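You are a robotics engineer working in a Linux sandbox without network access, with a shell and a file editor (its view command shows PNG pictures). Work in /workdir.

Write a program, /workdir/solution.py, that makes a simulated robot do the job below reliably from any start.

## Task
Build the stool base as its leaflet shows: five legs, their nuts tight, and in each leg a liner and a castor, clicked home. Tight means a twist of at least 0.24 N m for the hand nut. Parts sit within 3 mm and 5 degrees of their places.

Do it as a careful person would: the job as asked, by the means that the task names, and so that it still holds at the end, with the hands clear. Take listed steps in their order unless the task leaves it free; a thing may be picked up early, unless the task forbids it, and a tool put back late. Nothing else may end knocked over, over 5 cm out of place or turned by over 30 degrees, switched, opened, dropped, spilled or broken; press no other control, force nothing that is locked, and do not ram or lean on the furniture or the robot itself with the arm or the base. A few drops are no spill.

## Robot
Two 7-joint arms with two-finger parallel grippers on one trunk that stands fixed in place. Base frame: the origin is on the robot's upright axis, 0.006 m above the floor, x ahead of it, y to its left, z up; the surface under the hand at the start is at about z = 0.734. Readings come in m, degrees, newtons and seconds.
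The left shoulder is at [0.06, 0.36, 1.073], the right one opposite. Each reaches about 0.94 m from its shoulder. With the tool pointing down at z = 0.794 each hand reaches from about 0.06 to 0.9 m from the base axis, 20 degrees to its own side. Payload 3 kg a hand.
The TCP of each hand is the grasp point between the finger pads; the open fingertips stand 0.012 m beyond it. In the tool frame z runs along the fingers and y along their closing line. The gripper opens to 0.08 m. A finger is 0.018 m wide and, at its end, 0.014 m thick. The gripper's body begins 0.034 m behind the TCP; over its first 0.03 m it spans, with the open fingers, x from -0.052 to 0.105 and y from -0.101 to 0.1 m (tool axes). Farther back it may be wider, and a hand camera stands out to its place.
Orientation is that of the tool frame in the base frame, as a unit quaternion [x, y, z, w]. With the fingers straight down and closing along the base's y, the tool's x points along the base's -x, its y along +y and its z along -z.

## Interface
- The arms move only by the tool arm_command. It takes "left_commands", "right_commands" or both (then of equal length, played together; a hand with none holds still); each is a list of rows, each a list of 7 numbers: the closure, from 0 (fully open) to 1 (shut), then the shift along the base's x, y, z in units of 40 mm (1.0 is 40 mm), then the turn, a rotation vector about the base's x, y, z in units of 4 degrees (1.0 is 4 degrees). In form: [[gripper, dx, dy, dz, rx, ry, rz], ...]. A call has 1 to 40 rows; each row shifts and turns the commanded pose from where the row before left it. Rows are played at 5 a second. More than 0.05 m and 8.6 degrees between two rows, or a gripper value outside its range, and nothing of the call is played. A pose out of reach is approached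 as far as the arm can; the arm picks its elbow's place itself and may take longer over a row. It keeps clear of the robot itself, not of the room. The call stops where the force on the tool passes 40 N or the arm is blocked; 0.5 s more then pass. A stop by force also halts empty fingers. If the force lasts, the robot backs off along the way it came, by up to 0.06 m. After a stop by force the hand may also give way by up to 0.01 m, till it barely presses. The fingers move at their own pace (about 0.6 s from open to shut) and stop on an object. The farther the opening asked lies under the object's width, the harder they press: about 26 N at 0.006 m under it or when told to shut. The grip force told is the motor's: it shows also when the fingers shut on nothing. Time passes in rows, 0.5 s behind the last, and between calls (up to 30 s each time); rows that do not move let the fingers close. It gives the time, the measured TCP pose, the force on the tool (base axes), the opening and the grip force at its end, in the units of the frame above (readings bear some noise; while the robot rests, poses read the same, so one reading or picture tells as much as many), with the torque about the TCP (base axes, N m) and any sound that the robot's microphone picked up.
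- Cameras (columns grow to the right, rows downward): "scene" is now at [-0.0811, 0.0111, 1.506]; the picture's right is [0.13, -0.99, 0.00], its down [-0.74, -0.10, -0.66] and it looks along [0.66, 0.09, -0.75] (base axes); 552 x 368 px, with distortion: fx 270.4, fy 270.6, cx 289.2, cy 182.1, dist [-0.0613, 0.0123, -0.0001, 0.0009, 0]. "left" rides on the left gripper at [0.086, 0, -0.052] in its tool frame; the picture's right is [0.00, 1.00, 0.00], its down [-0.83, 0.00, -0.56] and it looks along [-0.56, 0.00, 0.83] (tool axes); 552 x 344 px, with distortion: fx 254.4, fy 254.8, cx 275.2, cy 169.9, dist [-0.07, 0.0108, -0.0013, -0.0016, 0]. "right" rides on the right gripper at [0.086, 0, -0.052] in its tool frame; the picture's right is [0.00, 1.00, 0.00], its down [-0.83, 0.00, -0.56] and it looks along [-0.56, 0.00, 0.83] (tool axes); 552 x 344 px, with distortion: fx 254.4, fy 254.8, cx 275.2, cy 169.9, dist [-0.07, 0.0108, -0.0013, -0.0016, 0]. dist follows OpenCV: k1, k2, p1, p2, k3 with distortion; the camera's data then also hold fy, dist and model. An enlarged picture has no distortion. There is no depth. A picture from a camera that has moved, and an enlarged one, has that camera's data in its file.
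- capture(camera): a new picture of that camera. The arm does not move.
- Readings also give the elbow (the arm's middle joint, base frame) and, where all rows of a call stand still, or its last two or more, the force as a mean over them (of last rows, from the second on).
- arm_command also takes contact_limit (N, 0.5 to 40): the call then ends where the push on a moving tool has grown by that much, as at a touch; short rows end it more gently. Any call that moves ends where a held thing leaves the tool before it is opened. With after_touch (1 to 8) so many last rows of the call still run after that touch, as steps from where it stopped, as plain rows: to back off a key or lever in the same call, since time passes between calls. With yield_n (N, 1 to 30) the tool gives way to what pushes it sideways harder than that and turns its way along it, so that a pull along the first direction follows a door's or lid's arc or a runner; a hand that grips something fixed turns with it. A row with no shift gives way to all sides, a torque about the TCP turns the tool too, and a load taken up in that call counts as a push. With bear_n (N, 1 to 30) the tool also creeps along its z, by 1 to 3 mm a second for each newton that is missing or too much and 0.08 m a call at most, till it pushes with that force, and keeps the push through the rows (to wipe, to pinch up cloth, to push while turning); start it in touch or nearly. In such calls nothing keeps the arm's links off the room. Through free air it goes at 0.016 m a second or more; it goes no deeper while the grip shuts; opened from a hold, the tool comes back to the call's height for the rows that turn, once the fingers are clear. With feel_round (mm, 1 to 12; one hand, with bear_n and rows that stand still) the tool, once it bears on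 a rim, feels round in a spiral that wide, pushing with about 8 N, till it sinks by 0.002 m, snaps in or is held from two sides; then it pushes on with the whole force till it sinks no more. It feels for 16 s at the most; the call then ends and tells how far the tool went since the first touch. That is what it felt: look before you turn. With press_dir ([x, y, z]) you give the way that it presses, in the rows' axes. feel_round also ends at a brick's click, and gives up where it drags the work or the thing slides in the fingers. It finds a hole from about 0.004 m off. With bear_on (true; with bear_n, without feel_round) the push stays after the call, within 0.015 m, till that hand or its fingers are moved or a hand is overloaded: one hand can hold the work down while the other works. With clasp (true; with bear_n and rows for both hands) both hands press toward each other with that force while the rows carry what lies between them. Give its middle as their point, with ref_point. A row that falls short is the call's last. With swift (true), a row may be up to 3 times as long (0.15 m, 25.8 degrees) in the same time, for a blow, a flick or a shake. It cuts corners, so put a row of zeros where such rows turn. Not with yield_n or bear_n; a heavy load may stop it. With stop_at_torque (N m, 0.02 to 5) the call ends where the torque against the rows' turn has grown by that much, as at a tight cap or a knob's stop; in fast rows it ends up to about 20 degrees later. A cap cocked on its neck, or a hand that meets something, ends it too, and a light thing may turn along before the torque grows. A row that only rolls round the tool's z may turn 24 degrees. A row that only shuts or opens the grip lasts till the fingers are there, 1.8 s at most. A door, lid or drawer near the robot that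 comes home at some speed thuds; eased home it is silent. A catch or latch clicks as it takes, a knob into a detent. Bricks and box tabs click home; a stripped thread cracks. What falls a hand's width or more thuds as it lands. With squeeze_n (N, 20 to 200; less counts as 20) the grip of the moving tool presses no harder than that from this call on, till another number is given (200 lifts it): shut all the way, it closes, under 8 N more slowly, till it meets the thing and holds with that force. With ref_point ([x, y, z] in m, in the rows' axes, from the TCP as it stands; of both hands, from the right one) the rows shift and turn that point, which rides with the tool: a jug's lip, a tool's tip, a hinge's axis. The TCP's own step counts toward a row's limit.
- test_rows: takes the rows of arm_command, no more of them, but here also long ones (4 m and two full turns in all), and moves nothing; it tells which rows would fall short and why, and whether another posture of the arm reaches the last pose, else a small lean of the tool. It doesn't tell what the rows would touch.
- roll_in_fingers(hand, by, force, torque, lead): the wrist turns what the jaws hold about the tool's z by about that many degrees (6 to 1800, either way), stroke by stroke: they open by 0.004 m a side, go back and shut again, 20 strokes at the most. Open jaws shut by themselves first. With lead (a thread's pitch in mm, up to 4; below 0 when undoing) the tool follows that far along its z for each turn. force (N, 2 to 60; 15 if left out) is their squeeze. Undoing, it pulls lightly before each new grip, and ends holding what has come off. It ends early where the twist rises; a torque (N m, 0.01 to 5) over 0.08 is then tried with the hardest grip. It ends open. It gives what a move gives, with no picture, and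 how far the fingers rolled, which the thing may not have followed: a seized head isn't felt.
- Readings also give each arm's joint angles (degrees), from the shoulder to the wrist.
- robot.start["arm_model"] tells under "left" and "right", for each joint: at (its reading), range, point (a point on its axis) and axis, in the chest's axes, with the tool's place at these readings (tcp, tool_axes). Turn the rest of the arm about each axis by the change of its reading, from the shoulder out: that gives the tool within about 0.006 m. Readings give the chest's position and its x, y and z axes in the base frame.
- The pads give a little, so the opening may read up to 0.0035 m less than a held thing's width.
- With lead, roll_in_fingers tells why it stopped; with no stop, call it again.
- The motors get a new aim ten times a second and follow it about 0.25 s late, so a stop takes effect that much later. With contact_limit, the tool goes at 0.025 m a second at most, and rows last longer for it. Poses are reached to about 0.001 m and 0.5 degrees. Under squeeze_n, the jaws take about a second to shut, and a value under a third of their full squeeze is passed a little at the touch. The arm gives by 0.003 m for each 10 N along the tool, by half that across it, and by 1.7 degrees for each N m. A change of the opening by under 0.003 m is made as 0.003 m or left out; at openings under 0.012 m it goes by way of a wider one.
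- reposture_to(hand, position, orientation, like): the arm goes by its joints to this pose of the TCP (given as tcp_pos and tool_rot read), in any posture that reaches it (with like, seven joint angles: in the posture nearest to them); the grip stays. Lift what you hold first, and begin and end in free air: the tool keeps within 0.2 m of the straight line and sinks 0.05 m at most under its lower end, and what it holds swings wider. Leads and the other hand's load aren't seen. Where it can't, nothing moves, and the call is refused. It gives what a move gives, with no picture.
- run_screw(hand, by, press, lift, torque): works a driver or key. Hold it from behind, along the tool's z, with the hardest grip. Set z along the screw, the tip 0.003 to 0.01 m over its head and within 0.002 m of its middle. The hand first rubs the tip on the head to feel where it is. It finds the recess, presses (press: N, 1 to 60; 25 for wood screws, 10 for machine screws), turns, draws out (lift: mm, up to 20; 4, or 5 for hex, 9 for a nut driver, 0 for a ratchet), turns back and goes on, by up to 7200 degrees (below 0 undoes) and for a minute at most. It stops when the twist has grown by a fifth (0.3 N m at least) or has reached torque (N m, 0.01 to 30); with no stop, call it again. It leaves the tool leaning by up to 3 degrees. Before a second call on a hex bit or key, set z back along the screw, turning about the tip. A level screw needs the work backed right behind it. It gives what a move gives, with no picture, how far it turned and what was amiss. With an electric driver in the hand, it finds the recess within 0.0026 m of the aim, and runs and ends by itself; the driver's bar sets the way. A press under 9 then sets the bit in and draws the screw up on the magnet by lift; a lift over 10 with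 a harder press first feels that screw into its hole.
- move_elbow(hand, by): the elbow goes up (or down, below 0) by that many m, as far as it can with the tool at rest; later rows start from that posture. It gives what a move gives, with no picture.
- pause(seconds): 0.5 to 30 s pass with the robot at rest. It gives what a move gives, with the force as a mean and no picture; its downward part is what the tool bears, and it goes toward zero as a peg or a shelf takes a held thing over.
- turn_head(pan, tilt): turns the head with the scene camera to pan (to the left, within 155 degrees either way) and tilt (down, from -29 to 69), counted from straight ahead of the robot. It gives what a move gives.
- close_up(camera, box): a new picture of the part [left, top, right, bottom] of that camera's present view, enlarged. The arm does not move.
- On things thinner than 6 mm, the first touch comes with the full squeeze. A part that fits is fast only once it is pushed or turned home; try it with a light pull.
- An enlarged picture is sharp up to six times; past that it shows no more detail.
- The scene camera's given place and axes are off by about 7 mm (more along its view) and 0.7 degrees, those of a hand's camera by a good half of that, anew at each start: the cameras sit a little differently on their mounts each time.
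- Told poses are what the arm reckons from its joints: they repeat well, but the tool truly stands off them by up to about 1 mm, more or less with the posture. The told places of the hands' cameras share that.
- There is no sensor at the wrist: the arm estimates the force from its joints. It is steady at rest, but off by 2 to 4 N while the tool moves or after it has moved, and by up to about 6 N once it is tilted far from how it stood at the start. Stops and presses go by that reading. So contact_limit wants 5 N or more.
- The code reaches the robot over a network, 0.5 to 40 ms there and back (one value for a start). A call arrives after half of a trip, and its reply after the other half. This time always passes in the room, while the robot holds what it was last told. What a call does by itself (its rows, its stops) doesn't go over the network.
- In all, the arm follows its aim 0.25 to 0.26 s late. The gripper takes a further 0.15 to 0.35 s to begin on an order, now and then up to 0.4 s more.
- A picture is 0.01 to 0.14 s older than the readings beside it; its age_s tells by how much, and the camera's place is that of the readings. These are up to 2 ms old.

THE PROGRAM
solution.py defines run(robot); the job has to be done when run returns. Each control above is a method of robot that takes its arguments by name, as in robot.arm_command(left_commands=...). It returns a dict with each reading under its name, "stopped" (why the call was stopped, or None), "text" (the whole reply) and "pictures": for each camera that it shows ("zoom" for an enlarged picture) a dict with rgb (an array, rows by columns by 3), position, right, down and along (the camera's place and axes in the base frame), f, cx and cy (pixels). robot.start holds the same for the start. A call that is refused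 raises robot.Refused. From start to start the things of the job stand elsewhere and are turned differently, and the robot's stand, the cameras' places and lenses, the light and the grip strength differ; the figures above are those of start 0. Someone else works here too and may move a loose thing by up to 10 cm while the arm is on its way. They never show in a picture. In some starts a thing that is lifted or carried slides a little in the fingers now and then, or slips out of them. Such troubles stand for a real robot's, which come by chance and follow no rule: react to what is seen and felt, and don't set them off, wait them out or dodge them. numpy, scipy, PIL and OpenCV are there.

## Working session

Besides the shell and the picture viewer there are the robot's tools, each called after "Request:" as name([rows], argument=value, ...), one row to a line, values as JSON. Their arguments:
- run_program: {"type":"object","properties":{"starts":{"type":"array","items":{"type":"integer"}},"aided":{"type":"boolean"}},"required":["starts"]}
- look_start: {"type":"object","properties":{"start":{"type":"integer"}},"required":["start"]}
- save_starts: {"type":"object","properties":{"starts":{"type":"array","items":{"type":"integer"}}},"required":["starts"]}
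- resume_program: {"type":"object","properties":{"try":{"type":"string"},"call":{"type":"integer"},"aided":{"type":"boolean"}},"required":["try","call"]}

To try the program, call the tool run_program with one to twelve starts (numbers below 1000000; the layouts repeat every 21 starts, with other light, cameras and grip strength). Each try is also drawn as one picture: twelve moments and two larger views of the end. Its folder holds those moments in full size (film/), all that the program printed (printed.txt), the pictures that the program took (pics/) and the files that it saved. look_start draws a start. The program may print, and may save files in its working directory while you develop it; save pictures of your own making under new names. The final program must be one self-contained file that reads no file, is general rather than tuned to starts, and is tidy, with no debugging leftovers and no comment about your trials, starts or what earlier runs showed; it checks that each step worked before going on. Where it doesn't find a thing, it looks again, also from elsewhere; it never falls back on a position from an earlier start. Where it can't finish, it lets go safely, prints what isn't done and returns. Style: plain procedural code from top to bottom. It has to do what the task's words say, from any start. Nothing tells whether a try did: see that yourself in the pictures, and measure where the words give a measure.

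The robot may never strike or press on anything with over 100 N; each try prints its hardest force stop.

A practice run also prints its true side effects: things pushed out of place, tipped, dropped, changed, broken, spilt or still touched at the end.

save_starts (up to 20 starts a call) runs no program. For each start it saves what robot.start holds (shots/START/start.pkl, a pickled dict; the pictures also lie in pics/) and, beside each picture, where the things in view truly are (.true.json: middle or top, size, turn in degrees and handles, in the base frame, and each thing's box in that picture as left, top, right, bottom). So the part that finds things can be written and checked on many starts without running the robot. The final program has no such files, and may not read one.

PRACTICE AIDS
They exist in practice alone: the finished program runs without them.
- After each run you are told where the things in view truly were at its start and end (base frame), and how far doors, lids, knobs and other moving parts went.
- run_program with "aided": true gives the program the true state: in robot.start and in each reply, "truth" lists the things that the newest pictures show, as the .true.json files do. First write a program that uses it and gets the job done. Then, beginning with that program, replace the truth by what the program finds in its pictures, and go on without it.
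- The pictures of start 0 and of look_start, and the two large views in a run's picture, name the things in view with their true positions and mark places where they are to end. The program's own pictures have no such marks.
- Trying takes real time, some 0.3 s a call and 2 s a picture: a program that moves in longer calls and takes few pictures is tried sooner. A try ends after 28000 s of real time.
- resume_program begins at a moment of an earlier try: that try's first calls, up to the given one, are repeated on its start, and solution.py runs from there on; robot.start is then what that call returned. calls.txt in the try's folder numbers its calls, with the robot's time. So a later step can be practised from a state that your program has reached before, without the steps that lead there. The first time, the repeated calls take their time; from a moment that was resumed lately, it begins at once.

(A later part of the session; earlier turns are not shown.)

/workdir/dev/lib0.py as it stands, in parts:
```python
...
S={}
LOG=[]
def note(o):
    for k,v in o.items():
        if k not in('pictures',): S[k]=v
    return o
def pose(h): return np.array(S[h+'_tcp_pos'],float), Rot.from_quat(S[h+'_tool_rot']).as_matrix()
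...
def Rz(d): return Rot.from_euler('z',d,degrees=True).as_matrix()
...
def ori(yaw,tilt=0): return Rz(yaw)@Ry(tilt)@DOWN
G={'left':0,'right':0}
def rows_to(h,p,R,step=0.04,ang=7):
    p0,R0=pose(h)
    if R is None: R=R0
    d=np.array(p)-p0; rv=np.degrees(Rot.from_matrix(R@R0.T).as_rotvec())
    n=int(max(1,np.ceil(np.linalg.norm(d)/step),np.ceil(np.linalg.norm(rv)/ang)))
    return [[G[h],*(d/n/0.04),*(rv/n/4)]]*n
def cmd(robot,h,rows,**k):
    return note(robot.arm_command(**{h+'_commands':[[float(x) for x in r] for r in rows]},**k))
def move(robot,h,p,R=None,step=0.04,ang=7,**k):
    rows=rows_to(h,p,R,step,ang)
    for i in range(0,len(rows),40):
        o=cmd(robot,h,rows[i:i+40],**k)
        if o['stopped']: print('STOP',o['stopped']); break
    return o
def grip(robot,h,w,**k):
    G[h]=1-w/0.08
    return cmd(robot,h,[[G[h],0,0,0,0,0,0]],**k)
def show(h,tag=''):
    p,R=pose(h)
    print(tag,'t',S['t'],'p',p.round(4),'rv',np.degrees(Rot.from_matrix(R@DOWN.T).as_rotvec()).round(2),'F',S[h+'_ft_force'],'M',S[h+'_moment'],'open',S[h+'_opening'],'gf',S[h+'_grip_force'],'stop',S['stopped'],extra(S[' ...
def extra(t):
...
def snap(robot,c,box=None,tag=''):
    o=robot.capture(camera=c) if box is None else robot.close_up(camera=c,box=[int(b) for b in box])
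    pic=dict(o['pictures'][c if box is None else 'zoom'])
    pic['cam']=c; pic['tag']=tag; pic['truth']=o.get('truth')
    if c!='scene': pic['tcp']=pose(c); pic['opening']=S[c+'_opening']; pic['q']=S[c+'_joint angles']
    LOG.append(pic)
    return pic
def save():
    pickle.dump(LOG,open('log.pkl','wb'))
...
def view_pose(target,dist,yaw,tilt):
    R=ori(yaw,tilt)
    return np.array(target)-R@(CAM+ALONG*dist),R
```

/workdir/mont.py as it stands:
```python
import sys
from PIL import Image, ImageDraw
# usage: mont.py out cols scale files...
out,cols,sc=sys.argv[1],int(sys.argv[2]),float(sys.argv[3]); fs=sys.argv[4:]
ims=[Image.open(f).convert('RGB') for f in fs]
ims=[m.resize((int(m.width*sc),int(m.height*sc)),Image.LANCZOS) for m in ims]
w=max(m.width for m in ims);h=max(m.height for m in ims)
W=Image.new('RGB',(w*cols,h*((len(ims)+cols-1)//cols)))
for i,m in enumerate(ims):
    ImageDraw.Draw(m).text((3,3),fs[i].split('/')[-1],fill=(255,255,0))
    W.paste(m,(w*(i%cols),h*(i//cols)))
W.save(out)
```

View /workdir/pics/a.png

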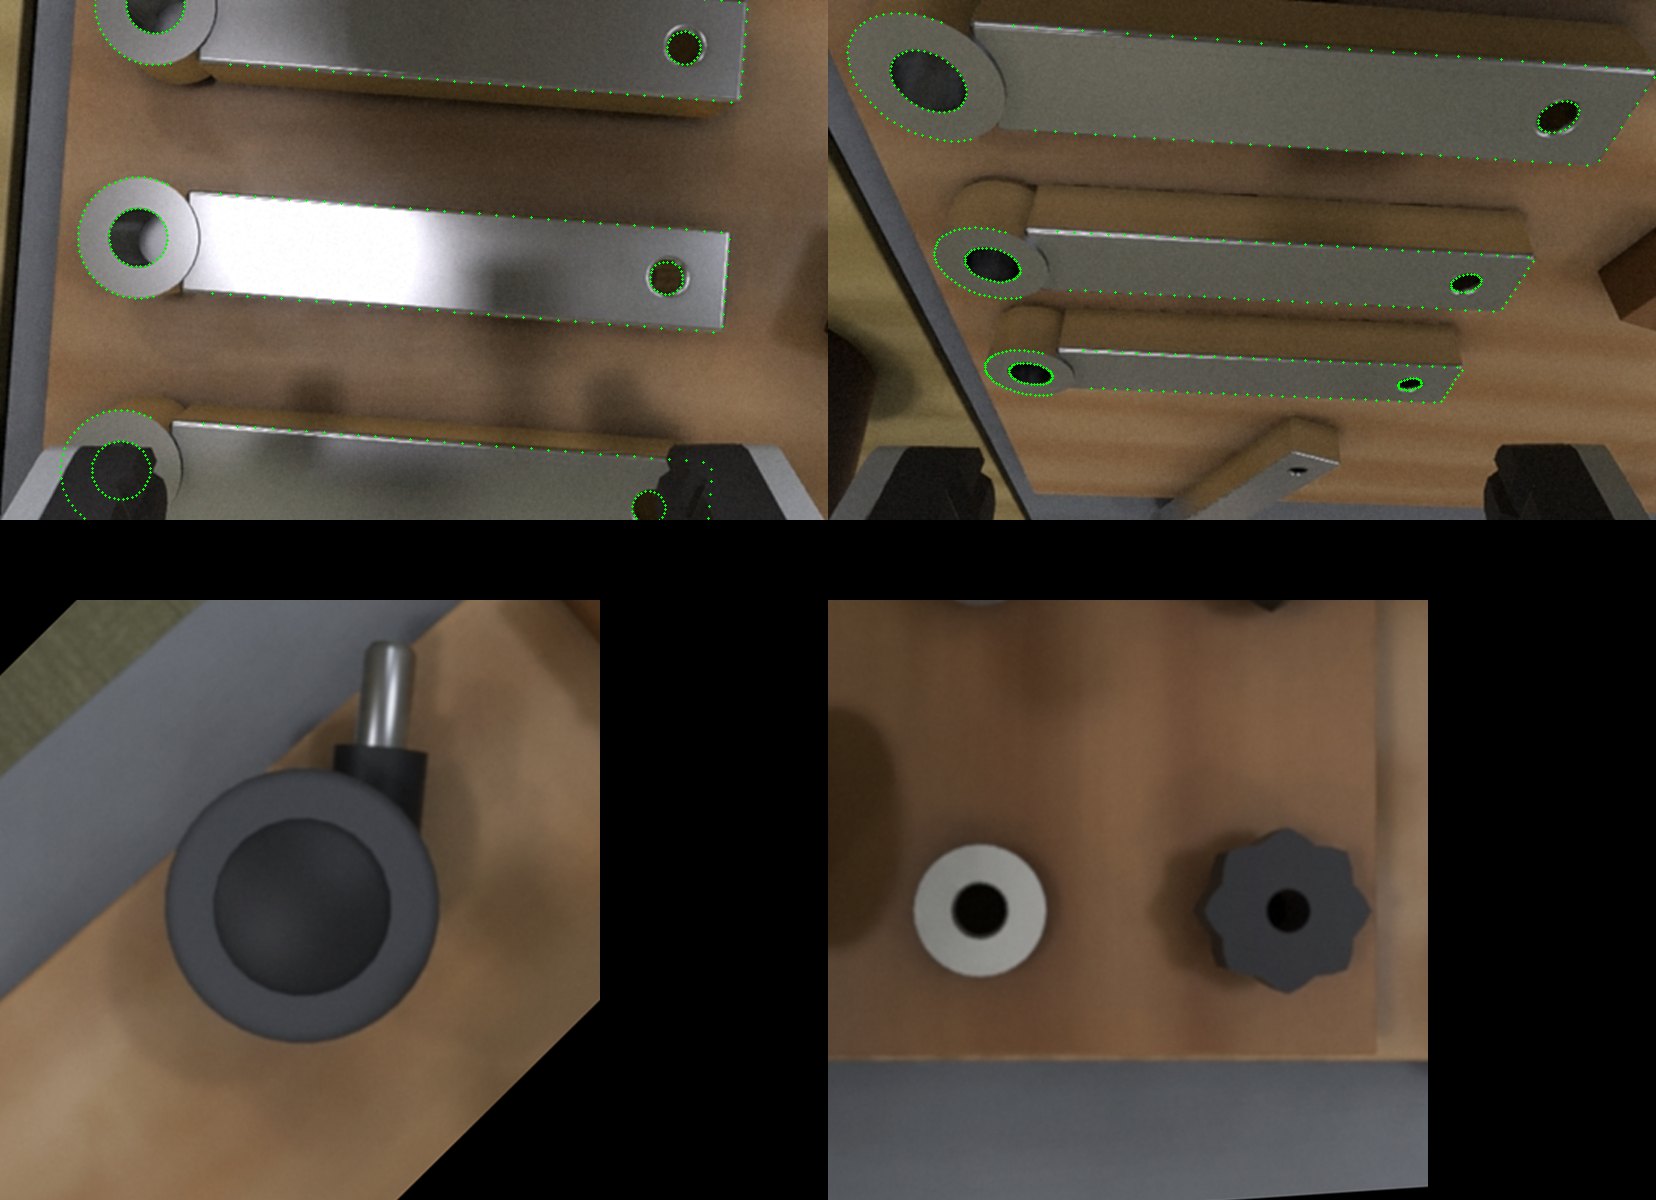

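```bash
cd /workdir; cut -c1-120 runs/007_start0/printed.txt | head -32
```

```text
turn t 11.6 p [0.6169 0.1221 0.8077] rv [-0.34 -0.46 -0.34] F [0.9, -0.1, 0.2] M [-0.03, -0.2, 0.01] open 0.0 gf 20.1 st
turn t 12.3 p [0.6176 0.1207 0.8075] rv [-0.34 -0.46 -0.34] F [1.5, 0.5, -0.1] M [-0.13, -0.16, 0.07] open 0.0 gf 20.1 s
turn t 13.0 p [0.6171 0.1198 0.8077] rv [-0.34 -0.46 -0.34] F [3.7, 2.0, -0.3] M [-0.1, -0.05, 0.14] open 0.0 gf 20.2 st
turn t 13.7 p [0.6173 0.1193 0.8076] rv [-0.23 -0.46 -0.34] F [1.5, 4.3, 0.6] M [-0.1, -0.03, 0.08] open 0.0 gf 20.2 sto
turn t 14.5 p [0.6172 0.1189 0.8077] rv [-0.11 -0.34 -0.23] F [2.3, 5.9, 0.5] M [-0.06, -0.05, 0.08] open 0.0 gf 20.7 st
turn t 15.2 p [0.6173 0.1181 0.8078] rv [-0.11 -0.34 -0.23] F [0.5, 8.4, 1.6] M [0.0, -0.13, 0.04] open 0.0 gf 19.7 stop
turn t 15.9 p [0.6173 0.1179 0.8078] rv [ 0.   -0.34 -0.23] F [0.1, 9.3, 1.9] M [0.01, -0.15, 0.02] open 0.0 gf 20.8 sto
turn t 16.6 p [0.6172 0.1174 0.8078] rv [ 0.   -0.34 -0.11] F [-2.5, 12.0, 4.9] M [-0.05, -0.09, -0.14] open 0.0 gf 20.1
turn t 17.4 p [0.6172 0.117  0.8078] rv [ 0.11 -0.34 -0.11] F [-1.6, 13.5, 4.5] M [0.05, -0.01, -0.02] open 0.0 gf 20.5 
turn t 18.1 p [0.6172 0.1169 0.8078] rv [ 0.23 -0.23  0.  ] F [-6.2, 18.4, 6.9] M [0.21, -0.2, 0.0] open 0.0 gf 20.2 sto
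[('stool hub', [0.673, 0.099, 0.777], -94.0, 0), ('stool kit board', [0.656, 0.08, 0.752], -94.0, 0)]
 t 24.0 p [0.6717 0.0997 0.7908] rv [-0.46 -0.11  0.23] F [-0.1, -0.6, 1.5] M [-0.07, -0.3, -0.05] open 0.0 gf 20.6 stop
push t 24.8 p [0.6686 0.1002 0.7903] rv [-0.46 -0.11  0.23] F [0.6, -1.5, -0.4] M [-0.06, -0.12, -0.03] open 0.0 gf 20.5
push t 25.5 p [0.6665 0.1002 0.7905] rv [-0.46 -0.11  0.23] F [0.0, -1.0, -0.3] M [0.1, -0.28, 0.07] open 0.0 gf 20.9 st
push t 26.2 p [0.6626 0.0996 0.7901] rv [-0.46 -0.11  0.23] F [0.3, -0.8, 0.4] M [-0.04, -0.16, -0.06] open 0.0 gf 20.3 
push t 26.9 p [0.66   0.1002 0.7898] rv [-0.46 -0.11  0.23] F [1.5, -1.6, -1.0] M [0.13, -0.27, 0.06] open 0.0 gf 19.5 s
push t 27.7 p [0.6595 0.1005 0.7898] rv [-0.46 -0.34  0.23] F [7.3, -0.4, -2.1] M [0.0, -0.24, -0.06] open 0.0 gf 20.7 s
push t 28.4 p [0.6586 0.1007 0.7899] rv [-0.57 -0.46  0.11] F [13.6, -1.4, -4.3] M [-0.06, -0.23, -0.16] open 0.0 gf 20.
push t 29.1 p [0.6571 0.1009 0.7908] rv [-0.46 -0.8   0.  ] F [17.5, -1.7, -4.0] M [-0.18, -0.34, -0.19] open 0.0 gf 20.
push t 29.8 p [0.6551 0.101  0.7929] rv [-0.46 -1.03  0.11] F [18.8, -0.6, -0.3] M [-0.01, -0.38, -0.15] open 0.0 gf 20.
push t 30.6 p [0.6536 0.1013 0.7938] rv [-0.57 -1.26  0.23] F [22.0, -0.1, -0.1] M [0.11, -0.48, -0.17] open 0.0 gf 20.0
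push t 31.3 p [0.6509 0.1016 0.7954] rv [-0.57 -1.26  0.34] F [21.0, 0.0, 4.7] M [0.0, -0.55, -0.01] open 0.0 gf 19.9 st
[('stool hub', [0.672, 0.099, 0.777], -94.0, 0), ('stool kit board', [0.656, 0.08, 0.752], -94.0, 0)]
(0, 0.79) t 37.4 p [ 0.7075 -0.0924  0.853 ] rv [  0.12  -0.12 -35.17] F [1.1, 0.2, 0.7] M [-0.14, -0.22, 0.14] open 0.0
0.7898873400681897 0.8199524437429282 [27.8, 63.4, 14.0, 52.0, -13.9, 65.9, 4.7]
(0, 0.8) t 38.2 p [ 0.7152 -0.0994  0.8521] rv [  0.     0.12 -34.55] F [0.4, -1.2, -0.3] M [0.07, -0.06, -0.01] open 0.
0.8002095975430438 0.8301398737562243 [29.3, 68.6, 13.6, 42.1, -13.5, 70.4, 4.4]
(0, 0.81) t 39.4 p [ 0.7219 -0.1038  0.8535] rv [ -0.23  -0.23 -35.28] F [-0.5, -0.6, -0.5] M [-0.12, -0.17, 0.03] open 
0.8082215352240992 0.8374976417877246 [32.3, 77.7, 10.4, 24.8, -10.4, 77.6, 1.5]
(0, 0.82) t 40.1 p [ 0.7218 -0.104   0.8534] rv [ -0.23  -0.23 -35.28] F [-0.5, -0.4, -0.6] M [-0.17, -0.31, 0.11] open 
0.8082544401362729 0.8375556100940402 [32.4, 77.6, 10.4, 25.0, -10.4, 77.5, 1.5]
(-50, 0.9) t 42.5 p [ 0.7971 -0.1556  0.8532] rv [-15.36 -48.37 -32.53] F [3.0, -0.5, -0.5] M [0.06, -0.27, -0.23] open 
```

```bash
cd /workdir/dev; cat > e4.py <<'E'
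def run(robot):
    note(robot.start)
    hub=np.array([0.6721,0.0996,0.7909])
    move(robot,'right',[0.45,-0.45,1.1],ori(0))
    move(robot,'left',hub+[0,0,0.06],ori(0))
    move(robot,'left',hub+[0,0,-0.004],ori(0),step=0.01,contact_limit=8); show('left')
    grip(robot,'left',0); show('left')
    move(robot,'left',hub+[0,0,0.006],ori(0),step=0.002,contact_limit=12); show('left','lift')
    if not S['stopped']:
        move(robot,'left',hub+[0,0,0.11],ori(0),step=0.01); show('left','up')
        note(robot.pause(seconds=1)); show('left')
        snap(robot,'scene',[255,120,335,185])
        p,R=view_pose([0.672,0.07,0.80],0.3,70,-45)
        move(robot,'right',p+[0,0,0.1],R);move(robot,'right',p+[0,0,0.03],R); snap(robot,'right',[156,95,396,245]); move(robot,'right',p+[0,0,0.1],R)
        move(robot,'left',hub+[0,0,0.02],ori(0),step=0.01); show('left')
        move(robot,'left',hub+[0,0,-0.008],ori(0),step=0.002,contact_limit=8); show('left')
    grip(robot,'left',0.08)
    move(robot,'left',hub+[0,0,0.08],ori(0))
    save()
E
cat lib0.py e4.py > ../solution.py
```

```text
(no output)
```

Request:
run_program(starts=[0], aided=true)

```text
start 0: the program ran to its end; ended at 30 s after 16 calls; force stops 0; side effects: none; picture: runs/008_start0/film.png
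truly, at the start (base frame, m): stool leg middle [0.446, -0.246, 0.758], turned -98.0 degrees; socket liner middle [0.495, 0.451, 0.766], turned -94.0 degrees; stool leg middle [0.51, -0.251, 0.758], turned -94.0 degrees; socket liner middle [0.57, 0.445, 0.766], turned -94.0 degrees; stool leg middle [0.58, -0.256, 0.758], turned -94.0 degrees; socket liner middle [0.646, 0.439, 0.766], turned -94.0 degrees; stool leg middle [0.65, -0.262, 0.758], turned -94.0 degrees; socket liner middle [0.722, 0.433, 0.766], turned -94.0 degrees; stool leg middle [0.819, -0.264, 0.758], turned -30.0 degrees; socket liner middle [0.798, 0.427, 0.766], turned -94.0 degrees; hand nut middle [0.49, 0.392, 0.778], turned -94.0 degrees; new castor middle [0.514, 0.513, 0.787], turned -94.0 degrees; hand nut middle [0.566, 0.386, 0.778], turned -94.0 degrees; new castor middle [0.463, 0.295, 0.768], turned 98.0 degrees; hand nut middle [0.642, 0.38, 0.778], turned -94.0 degrees; new castor middle [0.624, 0.587, 0.757], turned 174.0 degrees
truly, at the end (base frame, m): stool leg middle [0.446, -0.246, 0.758], turned -98.0 degrees; socket liner middle [0.495, 0.451, 0.766], turned -94.0 degrees; stool leg middle [0.51, -0.251, 0.758], turned -94.0 degrees; socket liner middle [0.57, 0.445, 0.766], turned -94.0 degrees; stool leg middle [0.58, -0.256, 0.758], turned -94.0 degrees; socket liner middle [0.646, 0.439, 0.766], turned -94.0 degrees; stool leg middle [0.65, -0.262, 0.758], turned -94.0 degrees; socket liner middle [0.722, 0.433, 0.766], turned -94.0 degrees; stool leg middle [0.819, -0.264, 0.758], turned -30.0 degrees; socket liner middle [0.798, 0.427, 0.766], turned -94.0 degrees; hand nut middle [0.49, 0.392, 0.778], turned -94.0 degrees; new castor middle [0.514, 0.513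, 0.787], turned -94.0 degrees; hand nut middle [0.566, 0.386, 0.778], turned -94.0 degrees; new castor middle [0.463, 0.295, 0.768], turned 98.0 degrees; hand nut middle [0.642, 0.38, 0.778], turned -94.0 degrees; new castor middle [0.624, 0.587, 0.757], turned 174.0 degrees
 t 7.9 p [0.6726 0.0992 0.7889] rv [ 0.11 -0.11 -0.34] F [0.2, -1.3, 3.6] M [-0.12, -0.08, 0.03] open 0.0799 gf 0.0 stop None []
 t 9.8 p [0.673  0.0992 0.7889] rv [ 0.11 -0.34 -0.34] F [2.0, -1.9, 3.9] M [0.34, -0.26, 0.11] open 0.0615 gf 25.9 stop None []
lift t 11.3 p [0.6717 0.1001 0.7907] rv [ 0.11  0.   -0.11] F [6.2, -2.6, -9.0] M [0.11, -0.2, 0.0] open 0.0619 gf 26.0 stop None []
up t 14.9 p [0.6704 0.099  0.9046] rv [-0.34  0.   -0.11] F [0.5, 0.3, -8.0] M [-0.13, -0.14, 0.04] open 0.0615 gf 26.0 stop None []
 t 16.5 p [0.6705 0.0992 0.9047] rv [-0.34  0.   -0.11] F [0.5, 0.2, -8.0] M [-0.12, -0.13, 0.04] open 0.0615 gf 26.1 stop None []
 t 25.3 p [0.6725 0.099  0.8115] rv [0.11 0.11 0.46] F [-1.1, 0.1, -7.5] M [-0.01, -0.28, -0.01] open 0.0615 gf 26.1 stop None []
STOP stopped in row 10 (left hand): the force on the tool changed by as much as was asked; the commanded pose now lies on the row's line, as far along as the tool got
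 t 27.9 p [0.6724 0.0993 0.7977] rv [0.11 0.11 0.  ] F [0.1, -1.3, -7.3] M [0.19, -0.12, 0.14] open 0.0615 gf 25.6 stop stopped in row 10 (left hand): the force on the tool changed by as much as was asked; the commanded pose now lies on the row's line, as far along as the tool got ["stopped in row 10 (left hand): the force on the tool changed by as much as was asked; the commanded pose now lies on the row's line, as far along as the tool got"]
```

```bash
cd /workdir; R=$(ls -d runs/* | tail -1); echo $R; python3 mont.py pics/a.png 2 1.3 $R/pics/*zoom.png
```

```text
runs/008_start0
```

View /workdir/pics/a.png

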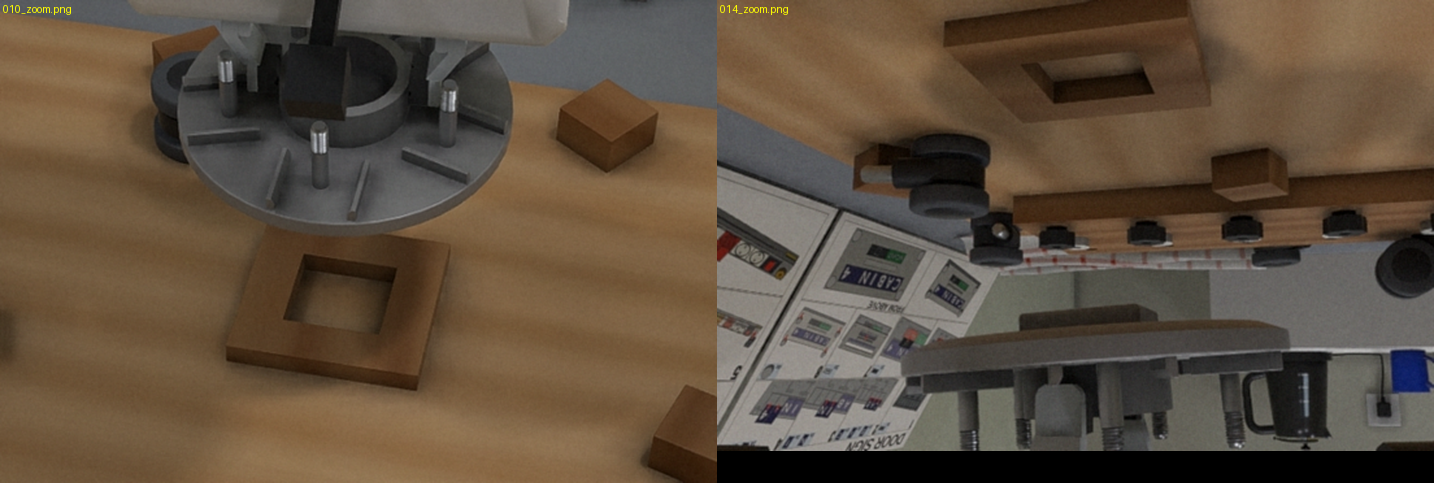

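```bash
cd /workdir/dev; python3 - <<'E'
s=open('lib0.py').read()
s=s.replace("""    p0,R0=pose(h)
    if R is None""","""    p0,R0=AIM.get(h) or pose(h)
    if R is None""")
s=s.replace("""    return note(robot.arm_command(**{h+'_commands':[[float(x) for x in r] for r in rows]},**k))""","""    p,R=AIM.get(h) or pose(h)
    o=note(robot.arm_command(**{h+'_commands':[[float(x) for x in r] for r in rows]},**k))
    for r in rows: p=p+0.04*np.array(r[1:4]); R=Rot.from_rotvec(np.radians(4*np.array(r[4:]))).as_matrix()@R
    AIM[h]=None if o['stopped'] or 'bear_n' in k or 'yield_n' in k or 'out of reach' in o['text'] else (p,R)
    return o""")
s=s.replace("G={'left'","AIM={}\nG={'left'").replace(",'stop',S['stopped'],",",")
open('lib0.py','w').write(s)
E
cat > e5.py <<'E'
O=np.array([0.6721,0.0996,0.7462]); YAW=np.degrees(-0.0735)
def B(x,y,z): return O+Rz(YAW)@[x,y,z]
def polar(r,a,z): return B(r*np.cos(np.radians(a)),r*np.sin(np.radians(a)),z)
up=lambda z:np.array([0,0,z])
def still(h,n): return [[G[h],0,0,0,0,0,0]]*n
def near(o,p):
    print('   truth',[(t['name'],(Rz(-YAW)@(np.array(t['centre'])-O)*1000).round().tolist(),t['yaw'],t['tilt']) for t in o['truth'] if np.linalg.norm(np.array(t['centre'])-p)<0.06])
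def run(robot):
    note(robot.start)
    h='right'; a=np.degrees(-1.6458)
    g=np.array([0.5862,-0.1774,O[2]+0.015])+Rz(a)@[0.075,0,0]
    grip(robot,h,0.05)
    move(robot,h,g+up(0.08),ori(a)); snap(robot,h)
    move(robot,h,g,ori(a),step=0.015); show(h,'at leg')
    grip(robot,h,0); show(h,'gripped'); snap(robot,h)
    move(robot,h,g+up(0.09),ori(a),step=0.015); show(h,'lifted'); snap(robot,h)
    t=polar(0.055+0.075,252,0.024+0.015); R=ori(252+YAW)
    move(robot,h,t+up(0.066),R); move(robot,h,t+up(0.040),R,step=0.01); show(h,'over '+str(t)); snap(robot,h)
    move(robot,h,t-up(0.003),R,step=0.004,contact_limit=7); show(h,'down'); 
    cmd(robot,h,still(h,5),bear_n=8); show(h,'bear')
    grip(robot,h,0.05); move(robot,h,t+up(0.08),R,step=0.02); near(snap(robot,h),t)
    move(robot,h,[0.45,-0.35,1.0],ori(0))
    h='left'; R=ori(YAW)
    grip(robot,h,0.046)
    g=B(-0.2028,0.2775,0.024+0.014); R=ori(YAW-90)
    move(robot,h,g+up(0.08),R); snap(robot,h); move(robot,h,g,R,step=0.015); show(h,'at nut')
    grip(robot,h,0); show(h,'gripped'); snap(robot,h)
    move(robot,h,g+up(0.08),R,step=0.015); show(h,'lifted')
    t=polar(0.055,252,0.044+0.014); R=ori(YAW-20)
    move(robot,h,t+up(0.06),R); move(robot,h,t+up(0.022),R,step=0.01); show(h,'over '+str(t)); snap(robot,h)
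    move(robot,h,t,R,step=0.003,contact_limit=6); show(h,'down')
    cmd(robot,h,still(h,5),bear_n=6); show(h,'bear'); near(snap(robot,h),t)
    for i in range(4):
        o=note(robot.roll_in_fingers(hand=h,by=1800,torque=0.32,lead=1.25)); show(h,'roll'); near(snap(robot,h),t); print(S['left_joint angles'])
        if 'twist' in o['text']: break
    AIM[h]=None; G[h]=1-S[h+'_opening']/0.08
    move(robot,h,t+up(0.08),None,step=0.02)
    grip(robot,h,0.04)
    g=B(-0.2028+0.076*2,0.3365,0.024+0.013); R=ori(YAW)
    move(robot,h,g+up(0.08),R); snap(robot,h); move(robot,h,g,R,step=0.015); show(h,'at liner')
    grip(robot,h,0); show(h,'gripped'); snap(robot,h)
    move(robot,h,g+up(0.08),R,step=0.015); show(h,'lifted')
    t=polar(0.215,252,0.048+0.013); R=ori(YAW-30)
    move(robot,h,t+up(0.06),R); move(robot,h,t+up(0.022),R,step=0.01); show(h,'over '+str(t)); snap(robot,h)
    move(robot,h,t,R,step=0.003,contact_limit=6); show(h,'down')
    for f in (6,12,20,28):
        cmd(robot,h,still(h,6),bear_n=f); show(h,'bear')
    grip(robot,h,0.06); move(robot,h,t+up(0.08),R,step=0.02); near(snap(robot,h),t)
    g=B(-0.2028+0.0155,0.399,0.024+0.031); R=ori(YAW)
    move(robot,h,g+up(0.08),R); snap(robot,h); move(robot,h,g,R,step=0.015); show(h,'at castor')
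    grip(robot,h,0); show(h,'gripped'); snap(robot,h)
    move(robot,h,g+up(0.08),R,step=0.01); show(h,'lifted'); snap(robot,h)
    R=ori(YAW-30,-3); t=polar(0.215,252,0.056+0.031)+Rz(YAW-30)@[0.014,0,0]
    move(robot,h,t+up(0.06),R); move(robot,h,t+up(0.028),R,step=0.01); show(h,'over '+str(t)); near(snap(robot,h),t)
    move(robot,h,t,R,step=0.003,contact_limit=6); show(h,'down')
    for f in (6,12,20,28):
        cmd(robot,h,still(h,6),bear_n=f); show(h,'bear')
    grip(robot,h,0.07); move(robot,h,t+up(0.1),R,step=0.02); near(snap(robot,h),t)
    move(robot,h,[0.55,0.2,1.0],ori(0))
    p,R=view_pose([0.55,0.2,1.05],0.4,90,-56); move(robot,'right',p,R); snap(robot,'right',[116,70,436,270],tag='grip'); LOG[-1]['other']=pose('left')
    move(robot,h,[0.55,0.2,1.0],ori(-90)); snap(robot,'right',[116,70,436,270],tag='grip'); LOG[-1]['other']=pose('left')
    move(robot,h,[0.55,0.2,1.0],ori(-179)); snap(robot,'right',[116,70,436,270],tag='grip'); LOG[-1]['other']=pose('left')
    save()
E
cat lib0.py e5.py > ../solution.py
```

```text
(no output)
```

Request:
run_program(starts=[0], aided=true)

```text
start 0: the program ran to its end; ended at 276 s after 80 calls; force stops 0; side effects: none; picture: runs/009_start0/film.png
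truly, at the start (base frame, m): stool leg middle [0.446, -0.246, 0.758], turned -98.0 degrees; socket liner middle [0.495, 0.451, 0.766], turned -94.0 degrees; stool leg middle [0.51, -0.251, 0.758], turned -94.0 degrees; socket liner middle [0.57, 0.445, 0.766], turned -94.0 degrees; stool leg middle [0.58, -0.256, 0.758], turned -94.0 degrees; socket liner middle [0.646, 0.439, 0.766], turned -94.0 degrees; stool leg middle [0.65, -0.262, 0.758], turned -94.0 degrees; socket liner middle [0.722, 0.433, 0.766], turned -94.0 degrees; stool leg middle [0.819, -0.264, 0.758], turned -30.0 degrees; socket liner middle [0.798, 0.427, 0.766], turned -94.0 degrees; hand nut middle [0.49, 0.392, 0.778], turned -94.0 degrees; new castor middle [0.514, 0.513, 0.787], turned -94.0 degrees; hand nut middle [0.566, 0.386, 0.778], turned -94.0 degrees; new castor middle [0.463, 0.295, 0.768], turned 98.0 degrees; hand nut middle [0.642, 0.38, 0.778], turned -94.0 degrees; new castor middle [0.624, 0.587, 0.757], turned 174.0 degrees
truly, at the end (base frame, m): stool leg middle [0.446, -0.246, 0.758], turned -98.0 degrees; socket liner middle [0.495, 0.451, 0.766], turned -94.0 degrees; stool leg middle [0.51, -0.251, 0.758], turned -94.0 degrees; socket liner middle [0.57, 0.445, 0.766], turned -94.0 degrees; stool leg middle [0.621, -0.025, 0.782], turned -112.0 degrees; socket liner middle [0.591, -0.099, 0.79], turned -124.0 degrees; stool leg middle [0.65, -0.262, 0.758], turned -94.0 degrees; socket liner middle [0.722, 0.433, 0.766], turned -94.0 degrees; stool leg middle [0.819, -0.264, 0.758], turned -30.0 degrees; socket liner middle [0.798, 0.427, 0.766], turned -94.0 degrees; hand nut middle [0.651, 0.048, 0.8], turned -41.0 degrees; new castor middle [0.602, -0.107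, 0.821], turned -125.0 degrees; hand nut middle [0.566, 0.386, 0.778], turned -94.0 degrees; new castor middle [0.463, 0.295, 0.768], turned 98.0 degrees; hand nut middle [0.642, 0.38, 0.778], turned -94.0 degrees; new castor middle [0.624, 0.587, 0.757], turned 174.0 degrees
nd): the force on the tool changed by as much as was asked; the commanded pose now lies on the row's line, as far along as the tool got"]
bear t 229.0 p [ 0.5917 -0.0997  0.8192] rv [  0.    -0.12 -34.3 ] F [1.9, -0.8, 5.3] M [-0.06, -0.22, 0.25] open 0.0252 gf 25.9 []
bear t 230.8 p [ 0.5919 -0.0999  0.8182] rv [  0.    -0.12 -34.3 ] F [-0.3, 0.5, 11.1] M [-0.08, -0.27, 0.17] open 0.0252 gf 26.5 []
bear t 232.5 p [ 0.5923 -0.1001  0.8144] rv [  0.    -0.35 -34.3 ] F [-0.1, 2.8, 18.0] M [0.1, -0.16, 0.25] open 0.0252 gf 26.5 []
bear t 234.2 p [ 0.5931 -0.1006  0.8062] rv [  0.    -0.35 -34.3 ] F [-3.3, 7.0, 27.3] M [-0.09, 0.2, 0.26] open 0.0252 gf 25.9 []
   truth [('socket liner', [-66.0, -205.0, 45.0], -124.0, 4)]
at castor t 243.2 p [0.513  0.5131 0.7909] rv [-0.11 -0.23 -4.24] F [0.3, -1.7, 11.7] M [0.1, -0.1, 0.13] open 0.0602 gf 0.1 []
gripped t 244.9 p [0.5128 0.5127 0.7909] rv [-0.11 -0.11 -4.24] F [1.1, -1.8, 12.2] M [0.06, -0.15, 0.16] open 0.0449 gf 25.4 []
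lifted t 247.0 p [0.5113 0.5125 0.8661] rv [-0.34  0.34 -4.24] F [-0.4, -0.8, -0.7] M [0.0, -0.25, 0.09] open 0.0449 gf 25.6 []
over [ 0.60240277 -0.10731767  0.8332    ] t 252.1 p [ 0.5991 -0.1068  0.8466] rv [ -0.7   -2.56 -34.18] F [-0.8, -1.1, 0.2] M [-0.03, -0.34, 0.09] open 0.0449 gf 25.9 []
   truth [('socket liner', [-66.0, -205.0, 45.0], -124.0, 4), ('new castor', [-56.0, -212.0, 96.0], -124.0, 2)]
STOP stopped in row 4 (left hand): the force on the tool changed by as much as was asked; the commanded pose now lies on the row's line, as far along as the tool got
down t 253.4 p [ 0.5995 -0.1071  0.8451] rv [ -0.81  -2.56 -34.07] F [-0.3, -1.0, -0.3] M [-0.03, -0.21, 0.16] open 0.0449 gf 26.5 ["stopped in row 4 (left hand): the force on the tool changed by as much as was asked; the commanded pose now lies on the row's line, as far along as the tool got"]
bear t 255.1 p [ 0.5996 -0.1067  0.8451] rv [ -0.7   -2.44 -34.07] F [-1.0, -0.1, 5.7] M [-0.03, -0.18, 0.11] open 0.0449 gf 26.1 []
bear t 256.8 p [ 0.6004 -0.1072  0.8447] rv [ -0.58  -2.33 -34.07] F [-1.6, 0.7, 10.9] M [0.07, -0.06, 0.11] open 0.0449 gf 25.8 []
bear t 258.5 p [ 0.6017 -0.1086  0.8429] rv [ -1.05  -2.67 -34.07] F [-0.4, -0.7, 18.4] M [-0.01, 0.13, 0.15] open 0.0449 gf 25.9 []
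bear t 260.3 p [ 0.6025 -0.107   0.8267] rv [ -0.81  -2.91 -34.07] F [5.8, -1.3, 7.4] M [-0.33, -0.17, -0.02] open 0.0449 gf 26.5 []
   truth [('socket liner', [-66.0, -204.0, 44.0], -124.0, 0), ('new castor', [-55.0, -211.0, 75.0], -125.0, 0)]
```

```bash
cd /workdir; R=$(ls -d runs/* | tail -1); echo $R; sed 's/the force on the tool changed by as much as was asked.*tool got/FORCE/' $R/printed.txt | cut -c1-420; python3 mont.py pics/a.png 4 0.75 $(ls $R/pics/*.png | tail -n +4)
```

```text
runs/009_start0
at leg t 6.4 p [ 0.5819 -0.2515  0.7616] rv [ -0.     0.13 -94.3 ] F [-0.4, 0.1, 1.4] M [-0.1, -0.09, 0.06] open 0.05 gf 0.0 []
gripped t 8.1 p [ 0.5813 -0.2516  0.7616] rv [ -0.     0.13 -94.3 ] F [-3.6, -0.8, 4.7] M [-0.52, -0.06, -0.13] open 0.032 gf 25.7 []
lifted t 10.0 p [ 0.5814 -0.2521  0.8513] rv [ -0.13   0.13 -94.3 ] F [0.4, -0.3, -1.1] M [0.05, -0.1, -0.12] open 0.032 gf 26.1 []
over [ 0.62295709 -0.02075354  0.7852    ] t 14.4 p [ 0.6241 -0.0202  0.8253] rv [   0.27   -0.14 -112.43] F [0.7, -0.2, -1.1] M [0.01, 0.04, -0.06] open 0.032 gf 26.3 []
STOP stopped in row 11 (right hand): FORCE
down t 17.5 p [ 0.6243 -0.0203  0.7856] rv [   0.27   -0.14 -112.43] F [0.8, 0.0, 0.6] M [0.05, 0.02, -0.02] open 0.032 gf 26.2 ["stopped in row 11 (right hand): FORCE"]
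bear t 19.0 p [ 0.6243 -0.0202  0.7856] rv [   0.27   -0.14 -112.43] F [1.0, -0.5, 6.4] M [0.04, 0.13, -0.02] open 0.032 gf 25.7 []
   truth [('stool leg', [-41.0, -128.0, 36.0], -112.0, 0)]
at nut t 32.5 p [0.4909 0.3911 0.7844] rv [ -0.    -0.   -94.46] F [0.9, -1.4, 1.7] M [0.14, -0.19, -0.08] open 0.0459 gf 0.1 []
gripped t 34.1 p [0.4907 0.3911 0.7845] rv [ -0.    -0.   -94.46] F [0.9, -1.4, 1.6] M [0.14, -0.18, -0.09] open 0.0303 gf 25.9 []
lifted t 35.9 p [0.4909 0.3912 0.8639] rv [ -0.13   0.13 -94.46] F [-0.2, -1.4, 0.8] M [0.04, -0.36, 0.03] open 0.0303 gf 26.1 []
over [0.65130877 0.0486812  0.8042    ] t 40.1 p [0.6516 0.0493 0.826 ] rv [ -0.12  -0.12 -24.71] F [0.2, 0.1, 1.4] M [-0.09, -0.29, 0.1] open 0.0303 gf 26.5 []
STOP stopped in row 7 (left hand): FORCE
down t 42.1 p [0.6517 0.0486 0.8142] rv [  0.    -0.12 -24.6 ] F [0.7, -0.4, 2.2] M [-0.2, -0.13, 0.14] open 0.0303 gf 26.0 ["stopped in row 7 (left hand): FORCE"]
bear t 43.6 p [0.6517 0.0486 0.8142] rv [  0.    -0.12 -24.71] F [0.2, -1.8, 5.5] M [-0.19, -0.1, 0.15] open 0.0303 gf 25.7 []
   truth [('hand nut', [-17.0, -52.0, 62.0], -25.0, 0)]
roll t 109.2 p [0.651  0.0489 0.8091] rv [  0.54   0.82 114.81] F [-0.4, -2.6, -0.4] M [0.09, -0.27, 0.08] open 0.0462 gf 0.1 ['fingers rolled: 1120.0', 'strokes: 7']
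   truth [('hand nut', [-17.0, -53.0, 58.0], -66.0, 0)]
[-8.4, 52.1, 42.1, 96.0, -42.9, 49.9, -193.3]
roll t 172.8 p [0.6508 0.0491 0.805 ] rv [  0.27  -0.54 114.49] F [0.4, -1.3, 0.3] M [0.01, -0.14, 0.01] open 0.0473 gf 0.1 ['fingers rolled: 900.0', 'strokes: 6']
   truth [('hand nut', [-17.0, -53.0, 55.0], 115.0, 0)]
[-8.5, 52.5, 42.3, 96.1, -45.0, 49.9, -192.1]
roll t 208.6 p [0.6509 0.0494 0.8046] rv [  -0.      0.32 -159.02] F [0.6, 1.5, 0.4] M [-0.12, -0.06, 0.2] open 0.0473 gf 0.0 ['fingers rolled: 135.0', 'strokes: 4', 'stopped: the twist at the wrist rose to the torque asked for']
   truth [('hand nut', [-17.0, -53.0, 54.0], -41.0, 0)]
[2.2, 46.4, 28.7, 97.4, -30.3, 44.1, -113.3]
at liner t 217.9 p [0.6466 0.4393 0.7836] rv [-0.23 -0.11 -4.36] F [0.3, -0.6, 1.5] M [-0.12, -0.14, -0.06] open 0.0401 gf 0.1 []
gripped t 219.1 p [0.6467 0.4393 0.7836] rv [-0.23 -0.11 -4.36] F [0.2, -0.6, 1.2] M [-0.06, -0.19, -0.08] open 0.0252 gf 25.5 []
lifted t 220.8 p [0.6464 0.4392 0.8628] rv [-0.23  0.   -4.36] F [0.5, -0.7, -0.7] M [0.01, -0.02, 0.18] open 0.0252 gf 26.2 []
over [ 0.59082518 -0.09944624  0.8072    ] t 225.5 p [ 0.591  -0.0997  0.8293] rv [  0.     0.12 -34.44] F [-0.5, -1.3, 2.0] M [0.08, -0.36, 0.08] open 0.0252 gf 25.9 []
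STOP stopped in row 6 (left hand): FORCE
down t 227.3 p [ 0.5918 -0.0998  0.8193] rv [  0.12   0.12 -34.44] F [2.0, -1.0, -0.9] M [-0.14, -0.28, 0.25] open 0.0252 gf 26.1 ["stopped in row 6 (left hand): FORCE"]
bear t 229.0 p [ 0.5917 -0.0997  0.8192] rv [  0.    -0.12 -34.3 ] F [1.9, -0.8, 5.3] M [-0.06, -0.22, 0.25] open 0.0252 gf 25.9 []
bear t 230.8 p [ 0.5919 -0.0999  0.8182] rv [  0.    -0.12 -34.3 ] F [-0.3, 0.5, 11.1] M [-0.08, -0.27, 0.17] open 0.0252 gf 26.5 []
bear t 232.5 p [ 0.5923 -0.1001  0.8144] rv [  0.    -0.35 -34.3 ] F [-0.1, 2.8, 18.0] M [0.1, -0.16, 0.25] open 0.0252 gf 26.5 []
bear t 234.2 p [ 0.5931 -0.1006  0.8062] rv [  0.    -0.35 -34.3 ] F [-3.3, 7.0, 27.3] M [-0.09, 0.2, 0.26] open 0.0252 gf 25.9 []
   truth [('socket liner', [-66.0, -205.0, 45.0], -124.0, 4)]
at castor t 243.2 p [0.513  0.5131 0.7909] rv [-0.11 -0.23 -4.24] F [0.3, -1.7, 11.7] M [0.1, -0.1, 0.13] open 0.0602 gf 0.1 []
gripped t 244.9 p [0.5128 0.5127 0.7909] rv [-0.11 -0.11 -4.24] F [1.1, -1.8, 12.2] M [0.06, -0.15, 0.16] open 0.0449 gf 25.4 []
lifted t 247.0 p [0.5113 0.5125 0.8661] rv [-0.34  0.34 -4.24] F [-0.4, -0.8, -0.7] M [0.0, -0.25, 0.09] open 0.0449 gf 25.6 []
over [ 0.60240277 -0.10731767  0.8332    ] t 252.1 p [ 0.5991 -0.1068  0.8466] rv [ -0.7   -2.56 -34.18] F [-0.8, -1.1, 0.2] M [-0.03, -0.34, 0.09] open 0.0449 gf 25.9 []
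   truth [('socket liner', [-66.0, -205.0, 45.0], -124.0, 4), ('new castor', [-56.0, -212.0, 96.0], -124.0, 2)]
STOP stopped in row 4 (left hand): FORCE
down t 253.4 p [ 0.5995 -0.1071  0.8451] rv [ -0.81  -2.56 -34.07] F [-0.3, -1.0, -0.3] M [-0.03, -0.21, 0.16] open 0.0449 gf 26.5 ["stopped in row 4 (left hand): FORCE"]
bear t 255.1 p [ 0.5996 -0.1067  0.8451] rv [ -0.7   -2.44 -34.07] F [-1.0, -0.1, 5.7] M [-0.03, -0.18, 0.11] open 0.0449 gf 26.1 []
bear t 256.8 p [ 0.6004 -0.1072  0.8447] rv [ -0.58  -2.33 -34.07] F [-1.6, 0.7, 10.9] M [0.07, -0.06, 0.11] open 0.0449 gf 25.8 []
bear t 258.5 p [ 0.6017 -0.1086  0.8429] rv [ -1.05  -2.67 -34.07] F [-0.4, -0.7, 18.4] M [-0.01, 0.13, 0.15] open 0.0449 gf 25.9 []
bear t 260.3 p [ 0.6025 -0.107   0.8267] rv [ -0.81  -2.91 -34.07] F [5.8, -1.3, 7.4] M [-0.33, -0.17, -0.02] open 0.0449 gf 26.5 []
   truth [('socket liner', [-66.0, -204.0, 44.0], -124.0, 0), ('new castor', [-55.0, -211.0, 75.0], -125.0, 0)]
```

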